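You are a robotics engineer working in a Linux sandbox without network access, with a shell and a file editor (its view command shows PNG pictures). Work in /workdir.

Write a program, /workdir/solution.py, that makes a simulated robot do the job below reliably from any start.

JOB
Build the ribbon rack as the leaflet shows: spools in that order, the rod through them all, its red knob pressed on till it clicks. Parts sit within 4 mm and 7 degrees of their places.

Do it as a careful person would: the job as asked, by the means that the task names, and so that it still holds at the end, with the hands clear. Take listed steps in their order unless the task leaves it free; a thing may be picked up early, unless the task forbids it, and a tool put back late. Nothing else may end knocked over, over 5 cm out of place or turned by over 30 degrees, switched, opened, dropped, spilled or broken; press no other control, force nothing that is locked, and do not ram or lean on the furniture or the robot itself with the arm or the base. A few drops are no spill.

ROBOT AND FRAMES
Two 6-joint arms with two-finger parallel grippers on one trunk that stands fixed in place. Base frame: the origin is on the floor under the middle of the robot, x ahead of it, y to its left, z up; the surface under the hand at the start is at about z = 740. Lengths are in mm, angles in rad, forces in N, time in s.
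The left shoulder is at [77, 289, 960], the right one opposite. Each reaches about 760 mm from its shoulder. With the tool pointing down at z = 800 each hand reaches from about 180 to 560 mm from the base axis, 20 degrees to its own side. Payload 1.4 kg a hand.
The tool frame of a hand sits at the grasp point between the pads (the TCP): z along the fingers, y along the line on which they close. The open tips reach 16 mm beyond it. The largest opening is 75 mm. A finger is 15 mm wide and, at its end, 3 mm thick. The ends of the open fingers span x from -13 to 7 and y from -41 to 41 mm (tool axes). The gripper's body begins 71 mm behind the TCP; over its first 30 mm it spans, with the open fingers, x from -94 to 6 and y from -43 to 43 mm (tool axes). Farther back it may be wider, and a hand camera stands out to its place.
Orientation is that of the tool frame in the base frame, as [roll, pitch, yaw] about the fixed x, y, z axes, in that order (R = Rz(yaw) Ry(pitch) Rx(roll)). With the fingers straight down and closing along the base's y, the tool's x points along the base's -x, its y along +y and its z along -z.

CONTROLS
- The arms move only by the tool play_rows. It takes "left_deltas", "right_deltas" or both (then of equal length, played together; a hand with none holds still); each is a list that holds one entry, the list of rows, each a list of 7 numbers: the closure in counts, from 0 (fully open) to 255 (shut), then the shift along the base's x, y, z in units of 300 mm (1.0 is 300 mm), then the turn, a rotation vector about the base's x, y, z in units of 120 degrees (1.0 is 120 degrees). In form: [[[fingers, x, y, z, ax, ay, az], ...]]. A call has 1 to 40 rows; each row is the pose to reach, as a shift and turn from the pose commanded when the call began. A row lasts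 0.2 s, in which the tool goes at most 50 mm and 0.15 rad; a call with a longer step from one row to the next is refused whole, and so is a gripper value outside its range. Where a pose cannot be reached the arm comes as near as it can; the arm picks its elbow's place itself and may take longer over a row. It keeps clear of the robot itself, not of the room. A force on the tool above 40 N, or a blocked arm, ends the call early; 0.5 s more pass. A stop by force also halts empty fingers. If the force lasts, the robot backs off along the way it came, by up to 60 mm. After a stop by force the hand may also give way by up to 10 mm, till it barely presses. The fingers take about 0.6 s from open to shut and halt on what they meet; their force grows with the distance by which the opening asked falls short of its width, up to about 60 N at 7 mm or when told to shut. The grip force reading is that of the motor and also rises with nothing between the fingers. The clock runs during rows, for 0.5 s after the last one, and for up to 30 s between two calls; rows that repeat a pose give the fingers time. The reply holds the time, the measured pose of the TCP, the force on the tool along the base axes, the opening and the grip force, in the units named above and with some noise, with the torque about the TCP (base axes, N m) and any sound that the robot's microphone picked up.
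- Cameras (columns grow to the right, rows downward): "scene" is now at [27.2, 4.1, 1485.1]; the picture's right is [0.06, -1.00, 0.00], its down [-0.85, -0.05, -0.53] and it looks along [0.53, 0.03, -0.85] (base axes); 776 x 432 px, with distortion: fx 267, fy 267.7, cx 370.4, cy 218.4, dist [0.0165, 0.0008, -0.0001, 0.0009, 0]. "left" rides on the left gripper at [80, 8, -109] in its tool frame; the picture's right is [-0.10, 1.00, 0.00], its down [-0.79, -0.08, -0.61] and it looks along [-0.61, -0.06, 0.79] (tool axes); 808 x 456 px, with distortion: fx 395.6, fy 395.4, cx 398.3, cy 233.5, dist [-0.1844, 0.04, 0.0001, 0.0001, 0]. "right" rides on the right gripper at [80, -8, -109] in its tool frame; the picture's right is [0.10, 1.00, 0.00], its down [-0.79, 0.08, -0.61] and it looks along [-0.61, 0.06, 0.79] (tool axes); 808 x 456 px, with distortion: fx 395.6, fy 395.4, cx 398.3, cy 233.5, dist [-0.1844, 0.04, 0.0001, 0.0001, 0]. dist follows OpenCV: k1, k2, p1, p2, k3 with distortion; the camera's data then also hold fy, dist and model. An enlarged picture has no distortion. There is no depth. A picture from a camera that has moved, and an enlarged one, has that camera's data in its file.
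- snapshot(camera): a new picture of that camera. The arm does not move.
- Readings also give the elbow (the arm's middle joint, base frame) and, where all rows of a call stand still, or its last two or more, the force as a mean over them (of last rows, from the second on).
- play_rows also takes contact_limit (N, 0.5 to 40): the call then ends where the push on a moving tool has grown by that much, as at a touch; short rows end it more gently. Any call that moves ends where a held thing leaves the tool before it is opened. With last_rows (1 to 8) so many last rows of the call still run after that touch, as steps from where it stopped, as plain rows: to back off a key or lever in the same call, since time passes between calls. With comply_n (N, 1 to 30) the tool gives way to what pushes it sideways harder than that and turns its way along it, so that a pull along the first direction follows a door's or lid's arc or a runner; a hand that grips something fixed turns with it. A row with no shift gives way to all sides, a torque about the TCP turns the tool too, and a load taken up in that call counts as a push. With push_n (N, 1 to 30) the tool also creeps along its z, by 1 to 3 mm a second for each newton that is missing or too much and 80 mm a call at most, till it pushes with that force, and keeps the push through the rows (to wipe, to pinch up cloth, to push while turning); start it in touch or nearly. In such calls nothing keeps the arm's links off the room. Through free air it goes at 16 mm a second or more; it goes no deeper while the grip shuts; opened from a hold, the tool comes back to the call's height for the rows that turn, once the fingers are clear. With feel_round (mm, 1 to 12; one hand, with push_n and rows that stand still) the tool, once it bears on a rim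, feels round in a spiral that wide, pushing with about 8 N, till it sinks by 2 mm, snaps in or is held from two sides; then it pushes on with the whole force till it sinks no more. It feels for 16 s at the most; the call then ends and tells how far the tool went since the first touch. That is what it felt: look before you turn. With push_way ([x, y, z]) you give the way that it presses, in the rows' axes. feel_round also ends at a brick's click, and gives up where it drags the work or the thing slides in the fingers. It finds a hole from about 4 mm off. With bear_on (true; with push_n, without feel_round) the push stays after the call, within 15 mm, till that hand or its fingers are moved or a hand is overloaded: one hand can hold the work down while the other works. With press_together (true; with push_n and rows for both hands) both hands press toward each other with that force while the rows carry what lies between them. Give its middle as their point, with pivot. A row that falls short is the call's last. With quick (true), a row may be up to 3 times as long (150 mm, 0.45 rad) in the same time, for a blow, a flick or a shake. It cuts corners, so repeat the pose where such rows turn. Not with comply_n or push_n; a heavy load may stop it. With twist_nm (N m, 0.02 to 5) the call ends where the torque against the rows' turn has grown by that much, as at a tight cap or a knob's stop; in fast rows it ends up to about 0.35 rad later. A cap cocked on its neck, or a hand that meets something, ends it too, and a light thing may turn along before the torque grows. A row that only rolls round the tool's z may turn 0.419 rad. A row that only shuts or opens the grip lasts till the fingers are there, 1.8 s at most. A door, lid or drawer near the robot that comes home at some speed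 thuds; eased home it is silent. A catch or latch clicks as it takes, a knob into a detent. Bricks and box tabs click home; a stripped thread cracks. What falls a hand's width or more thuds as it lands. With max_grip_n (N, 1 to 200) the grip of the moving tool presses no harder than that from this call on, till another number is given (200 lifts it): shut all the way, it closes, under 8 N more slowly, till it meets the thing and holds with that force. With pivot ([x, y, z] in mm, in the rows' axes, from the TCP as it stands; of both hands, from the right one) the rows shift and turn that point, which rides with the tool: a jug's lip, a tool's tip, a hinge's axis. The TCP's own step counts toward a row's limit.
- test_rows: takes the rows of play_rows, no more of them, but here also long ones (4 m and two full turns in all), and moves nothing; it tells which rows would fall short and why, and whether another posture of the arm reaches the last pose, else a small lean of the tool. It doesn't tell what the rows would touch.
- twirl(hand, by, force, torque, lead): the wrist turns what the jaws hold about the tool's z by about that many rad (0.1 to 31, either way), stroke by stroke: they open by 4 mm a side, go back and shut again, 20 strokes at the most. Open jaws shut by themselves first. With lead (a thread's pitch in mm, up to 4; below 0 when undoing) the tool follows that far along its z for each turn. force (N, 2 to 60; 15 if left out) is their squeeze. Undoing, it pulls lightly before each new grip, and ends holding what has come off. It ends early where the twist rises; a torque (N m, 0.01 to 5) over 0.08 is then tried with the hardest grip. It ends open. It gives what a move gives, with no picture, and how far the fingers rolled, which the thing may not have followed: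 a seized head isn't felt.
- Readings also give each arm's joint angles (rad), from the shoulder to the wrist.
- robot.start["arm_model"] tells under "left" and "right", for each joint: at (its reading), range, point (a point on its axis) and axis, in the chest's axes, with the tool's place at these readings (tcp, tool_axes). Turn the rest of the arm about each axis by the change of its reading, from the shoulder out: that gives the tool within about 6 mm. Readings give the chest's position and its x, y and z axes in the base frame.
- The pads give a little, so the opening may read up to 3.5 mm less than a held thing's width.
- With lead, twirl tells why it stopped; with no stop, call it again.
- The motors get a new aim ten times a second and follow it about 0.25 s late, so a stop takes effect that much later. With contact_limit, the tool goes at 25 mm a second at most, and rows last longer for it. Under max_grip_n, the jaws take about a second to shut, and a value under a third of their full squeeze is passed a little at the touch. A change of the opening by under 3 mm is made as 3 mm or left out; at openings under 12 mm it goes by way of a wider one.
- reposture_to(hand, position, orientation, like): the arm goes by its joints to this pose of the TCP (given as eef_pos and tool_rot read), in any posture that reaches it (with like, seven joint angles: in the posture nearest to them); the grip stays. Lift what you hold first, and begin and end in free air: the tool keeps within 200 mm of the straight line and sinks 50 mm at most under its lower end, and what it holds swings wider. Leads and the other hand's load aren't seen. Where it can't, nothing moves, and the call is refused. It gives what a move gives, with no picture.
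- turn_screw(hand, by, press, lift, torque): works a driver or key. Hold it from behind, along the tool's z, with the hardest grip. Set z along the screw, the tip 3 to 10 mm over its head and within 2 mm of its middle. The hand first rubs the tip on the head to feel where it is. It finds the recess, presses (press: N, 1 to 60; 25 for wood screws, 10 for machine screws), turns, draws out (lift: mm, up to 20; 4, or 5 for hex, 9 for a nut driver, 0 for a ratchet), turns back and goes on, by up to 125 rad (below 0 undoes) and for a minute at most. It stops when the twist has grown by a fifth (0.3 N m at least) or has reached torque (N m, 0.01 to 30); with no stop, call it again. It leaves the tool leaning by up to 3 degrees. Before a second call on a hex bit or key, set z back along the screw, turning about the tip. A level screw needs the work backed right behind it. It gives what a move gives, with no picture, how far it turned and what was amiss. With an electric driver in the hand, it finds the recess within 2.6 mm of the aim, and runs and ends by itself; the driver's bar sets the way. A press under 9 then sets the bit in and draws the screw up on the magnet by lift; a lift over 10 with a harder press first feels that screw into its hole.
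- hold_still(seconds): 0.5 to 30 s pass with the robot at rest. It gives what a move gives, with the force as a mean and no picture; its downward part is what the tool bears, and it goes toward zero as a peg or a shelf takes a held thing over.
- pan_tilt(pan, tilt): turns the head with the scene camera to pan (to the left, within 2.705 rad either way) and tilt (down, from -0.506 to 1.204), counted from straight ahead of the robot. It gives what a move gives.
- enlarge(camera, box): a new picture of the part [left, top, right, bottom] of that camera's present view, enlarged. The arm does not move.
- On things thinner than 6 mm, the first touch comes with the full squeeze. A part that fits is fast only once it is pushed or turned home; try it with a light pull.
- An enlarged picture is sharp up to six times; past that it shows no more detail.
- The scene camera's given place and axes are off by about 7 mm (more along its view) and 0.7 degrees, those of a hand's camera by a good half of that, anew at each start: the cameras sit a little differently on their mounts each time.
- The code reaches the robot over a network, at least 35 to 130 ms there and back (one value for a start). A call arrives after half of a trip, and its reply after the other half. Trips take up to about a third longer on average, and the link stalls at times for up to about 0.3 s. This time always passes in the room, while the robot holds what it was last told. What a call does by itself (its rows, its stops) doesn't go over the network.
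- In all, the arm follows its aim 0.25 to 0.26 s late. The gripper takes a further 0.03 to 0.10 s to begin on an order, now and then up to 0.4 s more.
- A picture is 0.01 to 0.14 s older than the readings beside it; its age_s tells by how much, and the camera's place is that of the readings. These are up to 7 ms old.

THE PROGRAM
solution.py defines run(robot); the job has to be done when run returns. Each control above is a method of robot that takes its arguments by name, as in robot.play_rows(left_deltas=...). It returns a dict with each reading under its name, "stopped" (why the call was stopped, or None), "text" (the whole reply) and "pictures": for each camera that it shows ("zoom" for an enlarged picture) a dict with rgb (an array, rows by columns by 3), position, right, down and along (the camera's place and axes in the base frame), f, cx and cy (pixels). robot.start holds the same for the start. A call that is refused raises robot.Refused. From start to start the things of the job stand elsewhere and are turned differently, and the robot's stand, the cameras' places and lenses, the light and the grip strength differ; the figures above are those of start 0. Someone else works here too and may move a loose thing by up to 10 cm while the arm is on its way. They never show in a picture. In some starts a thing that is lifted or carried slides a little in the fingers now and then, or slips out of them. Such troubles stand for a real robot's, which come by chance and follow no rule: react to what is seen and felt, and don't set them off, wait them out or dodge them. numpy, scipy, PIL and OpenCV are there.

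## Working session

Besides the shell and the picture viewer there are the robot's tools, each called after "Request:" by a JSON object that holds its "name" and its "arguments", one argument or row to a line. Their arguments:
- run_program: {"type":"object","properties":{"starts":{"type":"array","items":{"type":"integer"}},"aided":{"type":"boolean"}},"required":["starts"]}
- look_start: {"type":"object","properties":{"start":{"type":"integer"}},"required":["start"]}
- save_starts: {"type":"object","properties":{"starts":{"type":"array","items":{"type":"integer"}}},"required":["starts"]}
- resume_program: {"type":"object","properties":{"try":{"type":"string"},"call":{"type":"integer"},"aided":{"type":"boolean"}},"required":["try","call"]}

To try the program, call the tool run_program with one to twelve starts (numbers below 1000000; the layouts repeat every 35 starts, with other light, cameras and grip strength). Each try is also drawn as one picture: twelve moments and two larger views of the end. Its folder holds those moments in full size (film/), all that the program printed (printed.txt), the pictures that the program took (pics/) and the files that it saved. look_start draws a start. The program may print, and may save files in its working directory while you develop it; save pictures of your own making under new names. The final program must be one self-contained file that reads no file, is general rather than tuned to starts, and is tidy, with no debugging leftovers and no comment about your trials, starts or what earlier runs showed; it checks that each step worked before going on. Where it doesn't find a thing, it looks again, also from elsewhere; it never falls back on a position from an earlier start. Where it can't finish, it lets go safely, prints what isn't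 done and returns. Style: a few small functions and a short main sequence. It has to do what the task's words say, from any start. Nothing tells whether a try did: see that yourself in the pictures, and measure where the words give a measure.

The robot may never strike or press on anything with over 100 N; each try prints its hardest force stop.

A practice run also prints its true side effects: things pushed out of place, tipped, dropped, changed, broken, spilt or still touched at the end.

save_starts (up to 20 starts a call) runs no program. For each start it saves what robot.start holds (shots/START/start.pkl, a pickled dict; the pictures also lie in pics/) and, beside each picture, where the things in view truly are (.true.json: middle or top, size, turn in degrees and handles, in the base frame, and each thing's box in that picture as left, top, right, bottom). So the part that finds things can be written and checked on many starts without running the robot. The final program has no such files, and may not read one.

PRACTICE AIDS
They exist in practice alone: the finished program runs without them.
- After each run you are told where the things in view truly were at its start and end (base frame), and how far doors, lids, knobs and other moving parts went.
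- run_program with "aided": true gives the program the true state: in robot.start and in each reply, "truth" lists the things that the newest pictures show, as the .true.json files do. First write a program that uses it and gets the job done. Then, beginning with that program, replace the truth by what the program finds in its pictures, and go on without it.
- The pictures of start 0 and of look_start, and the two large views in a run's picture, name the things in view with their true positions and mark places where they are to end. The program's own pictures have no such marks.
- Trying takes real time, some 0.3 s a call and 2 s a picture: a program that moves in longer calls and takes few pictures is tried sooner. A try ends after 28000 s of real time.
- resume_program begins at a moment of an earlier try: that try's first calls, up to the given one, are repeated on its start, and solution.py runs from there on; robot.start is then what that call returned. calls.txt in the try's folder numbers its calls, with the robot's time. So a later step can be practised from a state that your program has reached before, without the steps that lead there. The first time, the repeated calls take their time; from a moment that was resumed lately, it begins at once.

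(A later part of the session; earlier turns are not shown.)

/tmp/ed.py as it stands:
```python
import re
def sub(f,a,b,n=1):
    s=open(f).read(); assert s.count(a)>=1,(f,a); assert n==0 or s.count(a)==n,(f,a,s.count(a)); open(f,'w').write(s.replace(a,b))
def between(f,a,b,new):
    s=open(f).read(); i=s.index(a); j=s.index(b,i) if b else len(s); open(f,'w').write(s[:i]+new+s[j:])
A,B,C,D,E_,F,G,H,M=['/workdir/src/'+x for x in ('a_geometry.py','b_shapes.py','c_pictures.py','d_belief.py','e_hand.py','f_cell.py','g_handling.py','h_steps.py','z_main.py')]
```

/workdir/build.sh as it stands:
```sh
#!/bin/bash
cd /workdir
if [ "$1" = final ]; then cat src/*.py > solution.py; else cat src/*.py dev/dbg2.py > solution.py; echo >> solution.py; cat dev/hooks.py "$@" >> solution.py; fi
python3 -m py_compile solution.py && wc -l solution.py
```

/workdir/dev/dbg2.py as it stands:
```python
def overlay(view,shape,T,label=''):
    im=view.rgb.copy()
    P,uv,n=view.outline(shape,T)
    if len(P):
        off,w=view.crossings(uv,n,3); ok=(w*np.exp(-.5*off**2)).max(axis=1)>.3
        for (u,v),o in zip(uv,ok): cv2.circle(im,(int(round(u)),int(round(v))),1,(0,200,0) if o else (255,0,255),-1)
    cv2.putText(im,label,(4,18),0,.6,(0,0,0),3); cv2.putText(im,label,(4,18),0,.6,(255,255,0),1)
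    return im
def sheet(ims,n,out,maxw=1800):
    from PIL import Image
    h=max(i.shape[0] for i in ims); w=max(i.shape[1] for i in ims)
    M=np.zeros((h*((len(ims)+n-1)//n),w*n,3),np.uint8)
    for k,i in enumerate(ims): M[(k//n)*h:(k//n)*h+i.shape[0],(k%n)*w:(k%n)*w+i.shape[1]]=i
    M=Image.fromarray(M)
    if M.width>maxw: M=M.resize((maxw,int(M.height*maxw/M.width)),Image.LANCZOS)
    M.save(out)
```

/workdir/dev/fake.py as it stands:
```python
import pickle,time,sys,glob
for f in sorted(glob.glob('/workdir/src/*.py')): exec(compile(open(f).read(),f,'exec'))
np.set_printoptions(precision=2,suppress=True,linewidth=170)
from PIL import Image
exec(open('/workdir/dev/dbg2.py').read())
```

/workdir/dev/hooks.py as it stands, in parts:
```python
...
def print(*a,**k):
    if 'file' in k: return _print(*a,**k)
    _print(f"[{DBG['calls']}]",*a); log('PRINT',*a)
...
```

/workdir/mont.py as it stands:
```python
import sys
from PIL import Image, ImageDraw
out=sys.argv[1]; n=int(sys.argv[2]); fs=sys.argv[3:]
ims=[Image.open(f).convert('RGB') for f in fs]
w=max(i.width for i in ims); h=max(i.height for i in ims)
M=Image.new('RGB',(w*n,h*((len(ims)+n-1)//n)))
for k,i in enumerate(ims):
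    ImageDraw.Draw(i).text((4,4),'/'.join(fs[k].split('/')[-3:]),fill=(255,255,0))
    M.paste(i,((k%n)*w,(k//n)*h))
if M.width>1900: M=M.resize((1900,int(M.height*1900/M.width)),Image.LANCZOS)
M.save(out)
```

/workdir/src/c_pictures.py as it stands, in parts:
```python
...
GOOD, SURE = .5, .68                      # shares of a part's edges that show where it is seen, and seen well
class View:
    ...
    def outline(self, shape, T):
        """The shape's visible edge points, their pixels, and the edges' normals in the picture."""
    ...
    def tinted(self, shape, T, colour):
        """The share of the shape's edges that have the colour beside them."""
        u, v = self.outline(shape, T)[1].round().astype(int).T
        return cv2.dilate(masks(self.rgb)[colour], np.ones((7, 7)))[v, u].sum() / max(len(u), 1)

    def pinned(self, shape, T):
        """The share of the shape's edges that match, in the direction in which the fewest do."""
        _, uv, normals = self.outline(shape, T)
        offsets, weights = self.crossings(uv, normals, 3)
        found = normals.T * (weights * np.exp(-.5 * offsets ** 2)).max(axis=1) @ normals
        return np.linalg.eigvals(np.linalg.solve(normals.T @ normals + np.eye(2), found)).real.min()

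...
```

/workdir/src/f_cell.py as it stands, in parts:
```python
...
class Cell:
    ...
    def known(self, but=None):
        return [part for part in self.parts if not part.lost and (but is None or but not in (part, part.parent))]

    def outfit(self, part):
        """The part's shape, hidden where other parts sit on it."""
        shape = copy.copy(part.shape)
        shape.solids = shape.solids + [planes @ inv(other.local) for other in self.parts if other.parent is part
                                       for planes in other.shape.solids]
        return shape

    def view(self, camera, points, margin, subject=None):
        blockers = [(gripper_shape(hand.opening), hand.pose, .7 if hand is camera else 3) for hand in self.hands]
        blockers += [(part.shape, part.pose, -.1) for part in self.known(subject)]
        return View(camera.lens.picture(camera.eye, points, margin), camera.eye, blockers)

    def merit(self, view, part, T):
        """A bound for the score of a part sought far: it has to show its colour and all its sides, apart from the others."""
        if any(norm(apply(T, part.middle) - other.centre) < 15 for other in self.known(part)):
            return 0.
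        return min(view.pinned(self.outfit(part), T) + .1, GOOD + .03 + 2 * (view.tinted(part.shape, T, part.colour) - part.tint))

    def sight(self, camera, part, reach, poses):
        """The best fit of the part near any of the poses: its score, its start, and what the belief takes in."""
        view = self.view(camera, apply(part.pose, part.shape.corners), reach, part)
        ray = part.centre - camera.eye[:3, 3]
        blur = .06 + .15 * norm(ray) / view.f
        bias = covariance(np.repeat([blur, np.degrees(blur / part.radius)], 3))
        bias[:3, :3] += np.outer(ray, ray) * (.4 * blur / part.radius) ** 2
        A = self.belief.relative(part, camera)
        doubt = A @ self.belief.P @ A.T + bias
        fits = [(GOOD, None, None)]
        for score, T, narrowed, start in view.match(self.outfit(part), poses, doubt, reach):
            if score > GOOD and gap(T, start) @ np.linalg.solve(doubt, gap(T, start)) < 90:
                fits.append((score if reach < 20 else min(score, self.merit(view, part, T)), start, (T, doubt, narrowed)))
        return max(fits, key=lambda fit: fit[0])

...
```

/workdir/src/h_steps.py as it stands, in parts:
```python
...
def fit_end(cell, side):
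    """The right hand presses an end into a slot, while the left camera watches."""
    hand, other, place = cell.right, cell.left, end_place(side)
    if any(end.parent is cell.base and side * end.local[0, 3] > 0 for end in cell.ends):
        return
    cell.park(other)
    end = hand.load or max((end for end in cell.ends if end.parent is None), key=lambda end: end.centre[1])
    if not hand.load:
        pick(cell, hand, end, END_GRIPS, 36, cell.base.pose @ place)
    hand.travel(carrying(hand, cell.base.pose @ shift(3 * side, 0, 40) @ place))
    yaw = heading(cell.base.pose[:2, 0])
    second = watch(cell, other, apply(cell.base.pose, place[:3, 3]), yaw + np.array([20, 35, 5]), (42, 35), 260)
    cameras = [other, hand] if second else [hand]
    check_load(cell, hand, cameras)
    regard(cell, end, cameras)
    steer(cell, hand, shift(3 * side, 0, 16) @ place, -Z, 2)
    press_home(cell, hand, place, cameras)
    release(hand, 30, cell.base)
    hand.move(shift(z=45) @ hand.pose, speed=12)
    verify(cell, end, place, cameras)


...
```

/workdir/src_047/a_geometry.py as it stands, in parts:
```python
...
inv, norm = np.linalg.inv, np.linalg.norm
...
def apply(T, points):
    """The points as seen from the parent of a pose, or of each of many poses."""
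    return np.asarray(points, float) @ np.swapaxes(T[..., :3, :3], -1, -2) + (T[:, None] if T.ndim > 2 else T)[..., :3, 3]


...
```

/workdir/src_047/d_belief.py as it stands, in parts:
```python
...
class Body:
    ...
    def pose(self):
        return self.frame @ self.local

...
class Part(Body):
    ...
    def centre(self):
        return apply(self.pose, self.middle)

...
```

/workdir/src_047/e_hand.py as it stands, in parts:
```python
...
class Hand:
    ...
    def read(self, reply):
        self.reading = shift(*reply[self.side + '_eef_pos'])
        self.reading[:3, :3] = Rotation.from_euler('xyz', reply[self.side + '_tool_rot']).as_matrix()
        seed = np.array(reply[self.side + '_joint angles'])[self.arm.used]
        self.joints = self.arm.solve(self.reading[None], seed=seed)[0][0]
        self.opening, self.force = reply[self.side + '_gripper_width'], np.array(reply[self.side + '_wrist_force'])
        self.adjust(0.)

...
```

Request:
{"name": "run_program", "arguments": {
  "starts": [63,66,71,72,83,86]
}}

```text
start 63: the program ran to its end; ended at 393 s after 225 calls; force stops 0; side effects: none; picture: runs/057_start63/film.png
truly, at the start (base frame, mm): ribbon rack base middle [396.0, 89.0, 759.0], turned -7.0 degrees; red ribbon spool middle [415.0, 325.0, 773.0], turned -6.0 degrees; yellow ribbon spool middle [295.0, 437.0, 773.0], turned -6.0 degrees; teal ribbon spool middle [424.0, 424.0, 773.0], turned -6.0 degrees; purple ribbon spool middle [285.0, 337.0, 773.0], turned -6.0 degrees; white rack end middle [439.0, -140.0, 781.0], turned -80.0 degrees; white rack end middle [450.0, -199.0, 781.0], turned -80.0 degrees; wooden ribbon rod middle [311.0, -219.0, 760.0], turned -77.0 degrees; red end knob middle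 [411.0, -267.0, 754.0], turned -80.0 degrees; ribbon spool tray middle [355.0, 381.0, 749.0], turned -96.0 degrees; ribbon rod tray middle [380.0, -207.0, 748.0], turned -80.0 degrees; iron type holder middle [590.0, 340.0, 750.0], turned -90.0 degrees; roller handle middle [590.0, -161.0, 765.0], turned -90.0 degrees; ribbon rack leaflet middle [747.0, 90.0, 873.0], turned -89.0 degrees
truly, at the end (base frame, mm): ribbon rack base middle [390.0, 59.0, 759.0], turned -70.0 degrees; red ribbon spool middle [415.0, 325.0, 773.0], turned -6.0 degrees; yellow ribbon spool middle [295.0, 437.0, 773.0], turned -6.0 degrees; teal ribbon spool middle [424.0, 424.0, 773.0], turned -6.0 degrees; purple ribbon spool middle [285.0, 337.0, 773.0], turned -6.0 degrees; white rack end middle [438.0, -150.0, 761.0], turned 98.0 degrees; white rack end middle [450.0, -199.0, 781.0], turned -80.0 degrees; wooden ribbon rod middle [311.0, -219.0, 760.0], turned -76.0 degrees; red end knob middle [411.0, -267.0, 754.0], turned -80.0 degrees; ribbon spool tray middle [355.0, 381.0, 749.0], turned -96.0 degrees; ribbon rod tray middle [380.0, -207.0, 748.0], turned -80.0 degrees; iron type holder middle [590.0, 340.0, 750.0], turned -90.0 degrees
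[66] Trouble: the base left the left hand.
[118] INJECT end [ 445. -138.  848.]
[122] Trouble: the end left the right hand.
[148] Trouble: the end is not where it was expected.
[173] Trouble: the end is not where it was expected.
[198] Trouble: the end is not where it was expected.
[223] Trouble: the end is not where it was expected.
[223] Not done: first end, second end, spool 1, spool 2, spool 3, spool 4, rod, knob, last look.

start 66: the program ran to its end; ended at 272 s after 243 calls; force stops 0; side effects: none; picture: runs/057_start66/film.png
truly, at the start (base frame, mm): ribbon rack base middle [541.0, 141.0, 759.0], turned 171.0 degrees; red ribbon spool middle [520.0, 371.0, 773.0], turned 4.0 degrees; yellow ribbon spool middle [382.0, 461.0, 773.0], turned 4.0 degrees; teal ribbon spool middle [512.0, 471.0, 773.0], turned 4.0 degrees; purple ribbon spool middle [390.0, 361.0, 773.0], turned 4.0 degrees; white rack end middle [527.0, -85.0, 781.0], turned -83.0 degrees; white rack end middle [534.0, -145.0, 781.0], turned -83.0 degrees; wooden ribbon rod middle [394.0, -156.0, 760.0], turned -80.0 degrees; red end knob middle [491.0, -210.0, 754.0], turned -83.0 degrees; ribbon spool tray middle [451.0, 416.0, 749.0], turned -86.0 degrees; ribbon rod tray middle [464.0, -148.0, 748.0], turned -83.0 degrees
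truly, at the end (base frame, mm): ribbon rack base middle [411.0, 107.0, 759.0], turned -70.0 degrees; red ribbon spool middle [520.0, 371.0, 773.0], turned 4.0 degrees; yellow ribbon spool middle [382.0, 461.0, 773.0], turned 4.0 degrees; teal ribbon spool middle [512.0, 471.0, 773.0], turned 4.0 degrees; purple ribbon spool middle [390.0, 361.0, 773.0], turned 4.0 degrees; white rack end middle [431.0, 52.0, 781.0], turned -70.0 degrees; white rack end middle [391.0, 163.0, 781.0], turned -70.0 degrees; wooden ribbon rod middle [394.0, -156.0, 760.0], turned -76.0 degrees; red end knob middle [491.0, -210.0, 754.0], turned -83.0 degrees; ribbon spool tray middle [451.0, 416.0, 749.0], turned -86.0 degrees; ribbon rod tray middle [464.0, -148.0, 748.0], turned -83.0 degrees; iron type holder middle [690.0, 390.0, 750.0], turned -90.0 degrees; roller handle middle [690.0, -111.0, 765.0], turned -90.0 degrees
[88] INJECT end [420.  50. 822.]
[92] Trouble: the end left the right hand.
[243] reached spools

start 71: the program ran to its end; ended at 422 s after 276 calls; force stops 0; side effects: none; picture: runs/057_start71/film.png
truly, at the start (base frame, mm): ribbon rack base middle [441.0, 114.0, 759.0], turned -41.0 degrees; red ribbon spool middle [435.0, 385.0, 773.0], turned 5.0 degrees; yellow ribbon spool middle [297.0, 474.0, 773.0], turned 5.0 degrees; teal ribbon spool middle [427.0, 484.0, 773.0], turned 5.0 degrees; purple ribbon spool middle [305.0, 374.0, 773.0], turned 5.0 degrees; white rack end middle [461.0, -95.0, 781.0], turned -84.0 degrees; white rack end middle [467.0, -155.0, 781.0], turned -84.0 degrees; wooden ribbon rod middle [328.0, -164.0, 760.0], turned -81.0 degrees; red end knob middle [424.0, -220.0, 754.0], turned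 -84.0 degrees; ribbon spool tray middle [366.0, 429.0, 749.0], turned -85.0 degrees; ribbon rod tray middle [397.0, -157.0, 748.0], turned -84.0 degrees; iron type holder middle [590.0, 390.0, 750.0], turned -90.0 degrees; roller handle middle [590.0, -111.0, 765.0], turned -90.0 degrees
truly, at the end (base frame, mm): ribbon rack base middle [422.0, 110.0, 759.0], turned -70.0 degrees; red ribbon spool middle [435.0, 385.0, 773.0], turned 5.0 degrees; yellow ribbon spool middle [297.0, 474.0, 773.0], turned 5.0 degrees; teal ribbon spool middle [427.0, 484.0, 773.0], turned 5.0 degrees; purple ribbon spool middle [305.0, 374.0, 773.0], turned 5.0 degrees; white rack end middle [443.0, 55.0, 781.0], turned -70.0 degrees; white rack end middle [658.0, 238.0, 768.0], turned -66.0 degrees; wooden ribbon rod middle [328.0, -164.0, 760.0], turned -76.0 degrees; red end knob middle [424.0, -220.0, 754.0], turned -84.0 degrees; ribbon spool tray middle [366.0, 429.0, 749.0], turned -85.0 degrees; iron type holder middle [590.0, 390.0, 750.0], turned -90.0 degrees; ribbon rod tray middle [397.0, -157.0, 748.0], turned -84.0 degrees
[145] INJECT end [403. 142. 875.]
[149] Trouble: the end left the right hand.
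[182] Trouble: the end is not where it was expected.
[214] Trouble: the end is not where it was expected.
[246] Trouble: the end is not where it was expected.
[273] Trouble: the end is not where it was expected.
[273] Not done: second end, spool 1, spool 2, spool 3, spool 4, rod, knob, last look.

start 72: the program ran to its end; ended at 320 s after 190 calls; force stops 0; side effects: none; picture: runs/057_start72/film.png
truly, at the start (base frame, mm): ribbon rack base middle [554.0, -60.0, 759.0], turned -158.0 degrees; red ribbon spool middle [568.0, 232.0, 773.0], turned 4.0 degrees; yellow ribbon spool middle [431.0, 323.0, 773.0], turned 4.0 degrees; teal ribbon spool middle [561.0, 332.0, 773.0], turned 4.0 degrees; purple ribbon spool middle [438.0, 224.0, 773.0], turned 4.0 degrees; white rack end middle [598.0, -234.0, 781.0], turned -95.0 degrees; white rack end middle [593.0, -293.0, 781.0], turned -95.0 degrees; wooden ribbon rod middle [454.0, -276.0, 760.0], turned -92.0 degrees; red end knob middle [538.0, -349.0, 754.0], turned -95.0 degrees; ribbon spool tray middle [500.0, 278.0, 749.0], turned -86.0 degrees; ribbon rod tray middle [524.0, -282.0, 748.0], turned -95.0 degrees
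truly, at the end (base frame, mm): ribbon rack base middle [425.0, -12.0, 759.0], turned -81.0 degrees; red ribbon spool middle [568.0, 232.0, 773.0], turned 4.0 degrees; yellow ribbon spool middle [431.0, 323.0, 773.0], turned 4.0 degrees; teal ribbon spool middle [561.0, 332.0, 773.0], turned 4.0 degrees; purple ribbon spool middle [438.0, 224.0, 773.0], turned 4.0 degrees; white rack end middle [434.0, -71.0, 781.0], turned -82.0 degrees; white rack end middle [524.0, -46.0, 768.0], turned -83.0 degrees; wooden ribbon rod middle [454.0, -276.0, 760.0], turned -88.0 degrees; red end knob middle [538.0, -349.0, 754.0], turned -95.0 degrees; ribbon spool tray middle [500.0, 278.0, 749.0], turned -86.0 degrees; ribbon rod tray middle [524.0, -282.0, 748.0], turned -95.0 degrees
[124] INJECT end [472. -42. 873.]
[128] Trouble: the end left the right hand.
[144] Trouble: the end is out of reach.
[158] Trouble: the end is out of reach.
[173] Trouble: the end is out of reach.
[188] Trouble: the end is out of reach.
[188] Not done: second end, spool 1, spool 2, spool 3, spool 4, rod, knob, last look.

start 83: the program ran to its end; ended at 285 s after 161 calls; force stops 0; side effects: none; picture: runs/057_start83/film.png
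truly, at the start (base frame, mm): ribbon rack base middle [399.0, 5.0, 759.0], turned 35.0 degrees; red ribbon spool middle [434.0, 304.0, 773.0], turned 1.0 degrees; yellow ribbon spool middle [303.0, 403.0, 773.0], turned 1.0 degrees; teal ribbon spool middle [433.0, 404.0, 773.0], turned 1.0 degrees; purple ribbon spool middle [304.0, 303.0, 773.0], turned 1.0 degrees; white rack end middle [465.0, -186.0, 781.0], turned -93.0 degrees; white rack end middle [462.0, -246.0, 781.0], turned -93.0 degrees; wooden ribbon rod middle [323.0, -235.0, 760.0], turned -89.0 degrees; red end knob middle [409.0, -304.0, 754.0], turned -93.0 degrees; ribbon rod tray middle [392.0, -238.0, 748.0], turned -93.0 degrees; ribbon spool tray middle [369.0, 353.0, 749.0], turned -89.0 degrees; roller handle middle [590.0, -211.0, 765.0], turned -90.0 degrees; iron type holder middle [590.0, 290.0, 750.0], turned -90.0 degrees
truly, at the end (base frame, mm): ribbon rack base middle [423.0, 21.0, 759.0], turned -80.0 degrees; red ribbon spool middle [434.0, 304.0, 773.0], turned 1.0 degrees; yellow ribbon spool middle [303.0, 403.0, 773.0], turned 1.0 degrees; teal ribbon spool middle [433.0, 404.0, 773.0], turned 1.0 degrees; purple ribbon spool middle [304.0, 303.0, 773.0], turned 1.0 degrees; white rack end middle [436.0, -199.0, 759.0], turned 46.0 degrees; white rack end middle [462.0, -246.0, 781.0], turned -93.0 degrees; wooden ribbon rod middle [323.0, -235.0, 760.0], turned -88.0 degrees; red end knob middle [409.0, -304.0, 754.0], turned -93.0 degrees; ribbon spool tray middle [369.0, 353.0, 749.0], turned -89.0 degrees; ribbon rod tray middle [392.0, -238.0, 748.0], turned -93.0 degrees; iron type holder middle [590.0, 290.0, 750.0], turned -90.0 degrees
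[79] INJECT end [ 462. -180.  871.]
[83] Trouble: the end left the right hand.
[104] Trouble: the end is out of reach.
[123] Trouble: the end is out of reach.
[142] Trouble: the end is out of reach.
[159] Trouble: the end is out of reach.
[159] Not done: first end, second end, spool 1, spool 2, spool 3, spool 4, rod, knob, last look.

start 86: the program ran to its end; ended at 428 s after 251 calls; force stops 0; side effects: none; picture: runs/057_start86/film.png
truly, at the start (base frame, mm): ribbon rack base middle [536.0, 19.0, 759.0], turned 149.0 degrees; red ribbon spool middle [513.0, 244.0, 773.0], turned -8.0 degrees; yellow ribbon spool middle [398.0, 362.0, 773.0], turned -8.0 degrees; teal ribbon spool middle [527.0, 343.0, 773.0], turned -8.0 degrees; purple ribbon spool middle [384.0, 263.0, 773.0], turned -8.0 degrees; white rack end middle [569.0, -197.0, 781.0], turned -92.0 degrees; white rack end middle [566.0, -257.0, 781.0], turned -92.0 degrees; wooden ribbon rod middle [426.0, -246.0, 760.0], turned -89.0 degrees; red end knob middle [514.0, -315.0, 754.0], turned -92.0 degrees; ribbon spool tray middle [456.0, 303.0, 749.0], turned -98.0 degrees; ribbon rod tray middle [496.0, -249.0, 748.0], turned -92.0 degrees
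truly, at the end (base frame, mm): ribbon rack base middle [386.0, 3.0, 759.0], turned -80.0 degrees; red ribbon spool middle [513.0, 244.0, 773.0], turned -8.0 degrees; yellow ribbon spool middle [398.0, 362.0, 773.0], turned -8.0 degrees; teal ribbon spool middle [527.0, 343.0, 773.0], turned -8.0 degrees; purple ribbon spool middle [384.0, 263.0, 773.0], turned -8.0 degrees; white rack end middle [517.0, -208.0, 750.0], turned 161.0 degrees; white rack end middle [565.0, -261.0, 781.0], turned -92.0 degrees; wooden ribbon rod middle [426.0, -251.0, 760.0], turned -2.0 degrees; red end knob middle [513.0, -319.0, 754.0], turned -92.0 degrees; ribbon spool tray middle [456.0, 303.0, 749.0], turned -98.0 degrees; ribbon rod tray middle [496.0, -253.0, 748.0], turned -92.0 degrees
[107] INJECT end [ 525. -171.  873.]
[111] Trouble: the end left the right hand.
[147] Trouble: the grip on the end missed.
[180] Trouble: the grip on the end missed.
[216] Trouble: the grip on the end missed.
[249] Trouble: the grip on the end missed.
[249] Not done: first end, second end, spool 1, spool 2, spool 3, spool 4, rod, knob, last look.
```

```bash
cd /workdir && for s in 86 72 83 63; do echo == $s; grep -n "PRINT Trouble: the end left" -A400 runs/057_start$s/log.txt | grep -vE "pinned|tint|head .*(spool|rod|knob|base)|head end FAIL|contact_limit': 40|choose.* inf" | cut -c1-170 | awk '/PRINT/{n++} n<2' | head -24; done
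```

```text
== 86
154:[111 148s] PRINT Trouble: the end left the right hand.
155-[111 148s] >> get_clear
207-[121 154s]  look 47 head end ok 0.87 0.87 [ 7.8 -3.3 -0.8  0.2 -0.2  3.1] chi 0
210-[122 154s]  look 48 head end ok 0.69 0.49 [-12.8   8.8  -0.3  -1.1  -1.8  -1.7] chi 1
214-[124 154s]  look 50 head end ok 0.71 0.48 [-1.5  0.9 -0.6 -0.9 -2.3 -1.7] chi 1
227-[126 154s] >> fit_end 1
229-[126 154s] >> relay end   
232-[126 154s]   = choose ('right', 'end', 23.03, 'z', array([  0.,   0., -10.]), 'yaw', 92, 'to', array([299.6, -80.9, 744. ]), array([ 0.,  0., 10.]))
233-[126 154s]   = choose ('right', 'end', 25.89, 'z', array([  0.,   0., -10.]), 'yaw', 92, 'to', array([299.6, -80.9, 744. ]), array([ 0.,  0., 10.]))
238-[126 154s] >> fetch right end  75
241-[130 200s]  look 53 right end ok 0.84 0.20 [-1.6 -4.2 -1.6 -1.3  0.1  0. ] chi 1
242-[132 202s]  look 54 right end ok 0.77 0.05 [-0.3 -3.3 -0.3 -0.3  0.5 -0.2] chi 6
243-[133 203s]    FORCE right [-4.6 -0.1 10.8] [-0.4 -0.9 -6.6  0.4  0.2  0. ]
244-[133 203s]    SHORT right [-0.4 -0.9 -6.6  0.4  0.2  0. ] right joints allow a turn about the tool's z of: [3.491, -0.698]
245-[134 203s]  look 55 right end ok 0.80 0.21 [-0.3 -0.7 -1.7 -0.1  0.2 -0. ] chi 5
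246-[135 205s]    FORCE right [-1.2  2.6 14.3] [-0.5 -1.4 -7.8  0.5  0.4 -0.1]
247-[135 205s]    SHORT right [-0.5 -1.4 -7.8  0.5  0.4 -0.1] right joints allow a turn about the tool's z of: [3.491, -0.698]
248-[136 205s]  look 56 right end ok 0.81 0.81 [-0.1 -0.1 -0.5 -0.   0.1 -0. ] chi 1
249-[137 206s]    FORCE right [-4.3  1.7 13.2] [-0.6 -1.5 -7.9  0.5  0.5 -0. ]
250-[137 206s]    SHORT right [-0.6 -1.5 -7.9  0.5  0.5 -0. ] right joints allow a turn about the tool's z of: [3.491, -0.698]
251-[138 206s]  look 57 right end ok 0.81 0.81 [ 0.1  0.  -0.3  0.   0.  -0. ] chi 0
252-[139 208s]    FORCE right [-5.   2.7 15.8] [-0.7 -1.3 -8.2  0.6  0.4 -0.1]
253-[139 208s]    SHORT right [-0.7 -1.3 -8.2  0.6  0.4 -0.1] right joints allow a turn about the tool's z of: [3.491, -0.698]
254-[140 208s]  look 58 right end ok 0.80 0.80 [ 0.1 -0.2 -0.2  0.   0.  -0. ] chi 0
== 72
178:[128 154s] PRINT Trouble: the end left the right hand.
179-[128 154s] >> get_clear
233-[138 161s]  look 59 head end ok 0.73 0.72 [-16.7   4.6   0.3   0.1   0.8   9.9] chi 1
240-[139 161s]  look 60 head end ok 0.88 0.73 [-34.9 -19.1  -0.4   0.6  -0.1   1.3] chi 2
256-[142 161s] >> fit_end -1
258-[142 161s] >> relay end   
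267-[142 161s] >> empty_hands
268-[142 161s] >> get_clear
== 83
123:[83 108s] PRINT Trouble: the end left the right hand.
124-[83 108s] >> get_clear
162-[93 113s]  look 36 head end ok 0.84 0.83 [  3.8  -1.3   2.7  10.  -10.6   4.8] chi 24
165-[94 113s]  look 37 head end ok 0.72 0.44 [-6.3  6.5 -4.8 -1.1 -3.2 -0.2] chi 2
172-[95 113s]  look 38 head end ok 0.84 0.83 [  3.8  -1.3   2.8  10.  -10.6   4.8] chi 24
190-[102 113s] >> fit_end 1
192-[102 113s] >> relay end   
201-[102 113s] >> empty_hands
202-[102 113s] >> get_clear
== 63
282:[122 147s] PRINT Trouble: the end left the right hand.
283-[122 147s] >> get_clear
329-[132 154s]  look 57 head end ok 0.81 0.81 [ 4.1 -0.7  8.  -2.1 -0.4  0.3] chi 3
334-[133 154s]  look 58 head end ok 0.60 0.60 [-15.1   9.6   5.9   1.6   3.3   1.4] chi 3
338-[135 154s]  look 60 head end ok 0.92 0.92 [ 0.7 43.  -0.2  0.  -1.3  1.1] chi 2
349-[136 154s]  look 61 head end ok 0.62 0.62 [-1.7  0.7  2.7 -0.  -0.4 -0.2] chi 0
364-[138 154s] >> fit_end 1
366-[138 154s] >> relay end   
369-[138 154s]   = choose ('right', 'end', 5.42, 'z', array([ 0.,  7., -7.]), 'yaw', 90, 'to', array([325.8, -29.8, 782. ]), array([-6.,  8.,  0.]))
370-[138 154s]   = choose ('right', 'end', 8.34, 'z', array([ 0.,  7., -7.]), 'yaw', 90, 'to', array([325.8, -29.8, 782. ]), array([-6.,  8.,  0.]))
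375-[138 154s] >> fetch right end  75
380-[142 200s]  look 64 right end ok 0.66 0.66 [-3.9  1.3  1.7  1.3  0.2  1.7] chi 2
381-[144 202s]  look 65 right end FAIL 0.30 0.30 [ 1.4 -0.   1.8 -0.  -0.4  0.1] chi 1
382-[144 202s] >> empty_hands
383-[144 202s] >> get_clear
```

```bash
cd /workdir && python3 mont.py /tmp/m.png 3 runs/057_start86/looks/0{47,56}.jpg runs/057_start72/looks/060.jpg runs/057_start83/looks/036.jpg runs/057_start63/looks/0{57,65}.jpg
```

```text
(no output)
```

View /tmp/m.png

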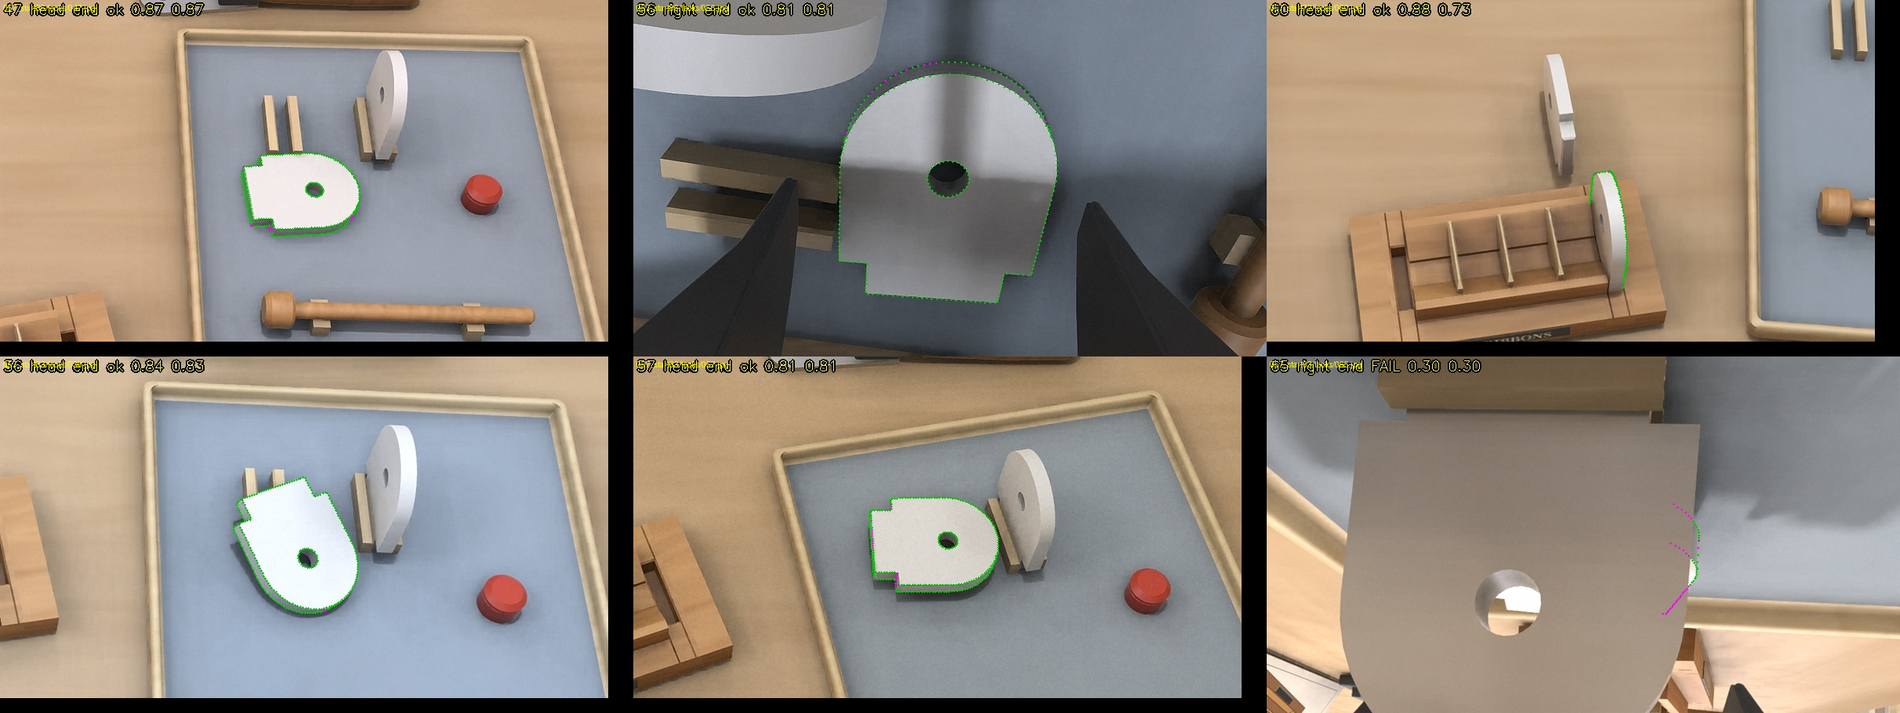

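```bash
cd /workdir && cat > /tmp/p4.py <<'EOF'
exec(open('/tmp/ed.py').read())
between(F,"    def merit(","    def sight(",'''    def merit(self, view, part, T):
        """A bound for the score of a part sought far: it has to show its colour and all its sides, apart from the others."""
        if any(norm(apply(T, part.middle) - other.centre) < 15 for other in self.known(part)):
            return 0.
        colour = 2 * (view.tinted(part.shape, T, part.colour) - part.tint)
        bulk = len(view.outline(part.shape, T)[0]) / len(part.shape.points) - .2
        return min(view.pinned(self.outfit(part), T) + .1, GOOD + .03 + min(colour, max(bulk, 0)))

''')
sub(H,"""    end = hand.load or max((end for end in cell.ends if end.parent is None), key=lambda end: end.centre[1])
""","""    loose = [end for end in cell.ends if end.parent is None]
    end = hand.load or max(loose, key=lambda end: (end.pose[2, 2] > .9, end.centre[1]))
""")
EOF
python3 /tmp/p4.py; python3 - <<'EOF'
exec(open('/workdir/dev/fake.py').read())
for f in (base_shape,end_shape,spool_shape,rod_shape,knob_shape): print(f.__name__,len(f().points))
EOF
grep -h -A2 pinned runs/057*/log.txt | awk '/pinned/{n=$NF} / look .* ok/{print $5,$(NF>0?6:6),$7,n}' | awk '{k=$1" "$2; if(!(k in m)||$NF<m[k])m[k]=$NF; if($NF>M[k])M[k]=$NF} END{for(k in m)print k,m[k],M[k]}' | sort
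```

```text
base_shape 2089
end_shape 380
spool_shape 974
rod_shape 220
knob_shape 199
head base 1604 1726
head end 193 293
head knob 139 150
head purple 532 543
head red 415 543
head rod 323 352
head teal 534 541
head yellow 530 543
left base 1136 1652
right base 1208 1695
right end 158 275
```

```bash
cd /workdir && ./build.sh && cp -r src src_057
```

```text
1602 solution.py
```

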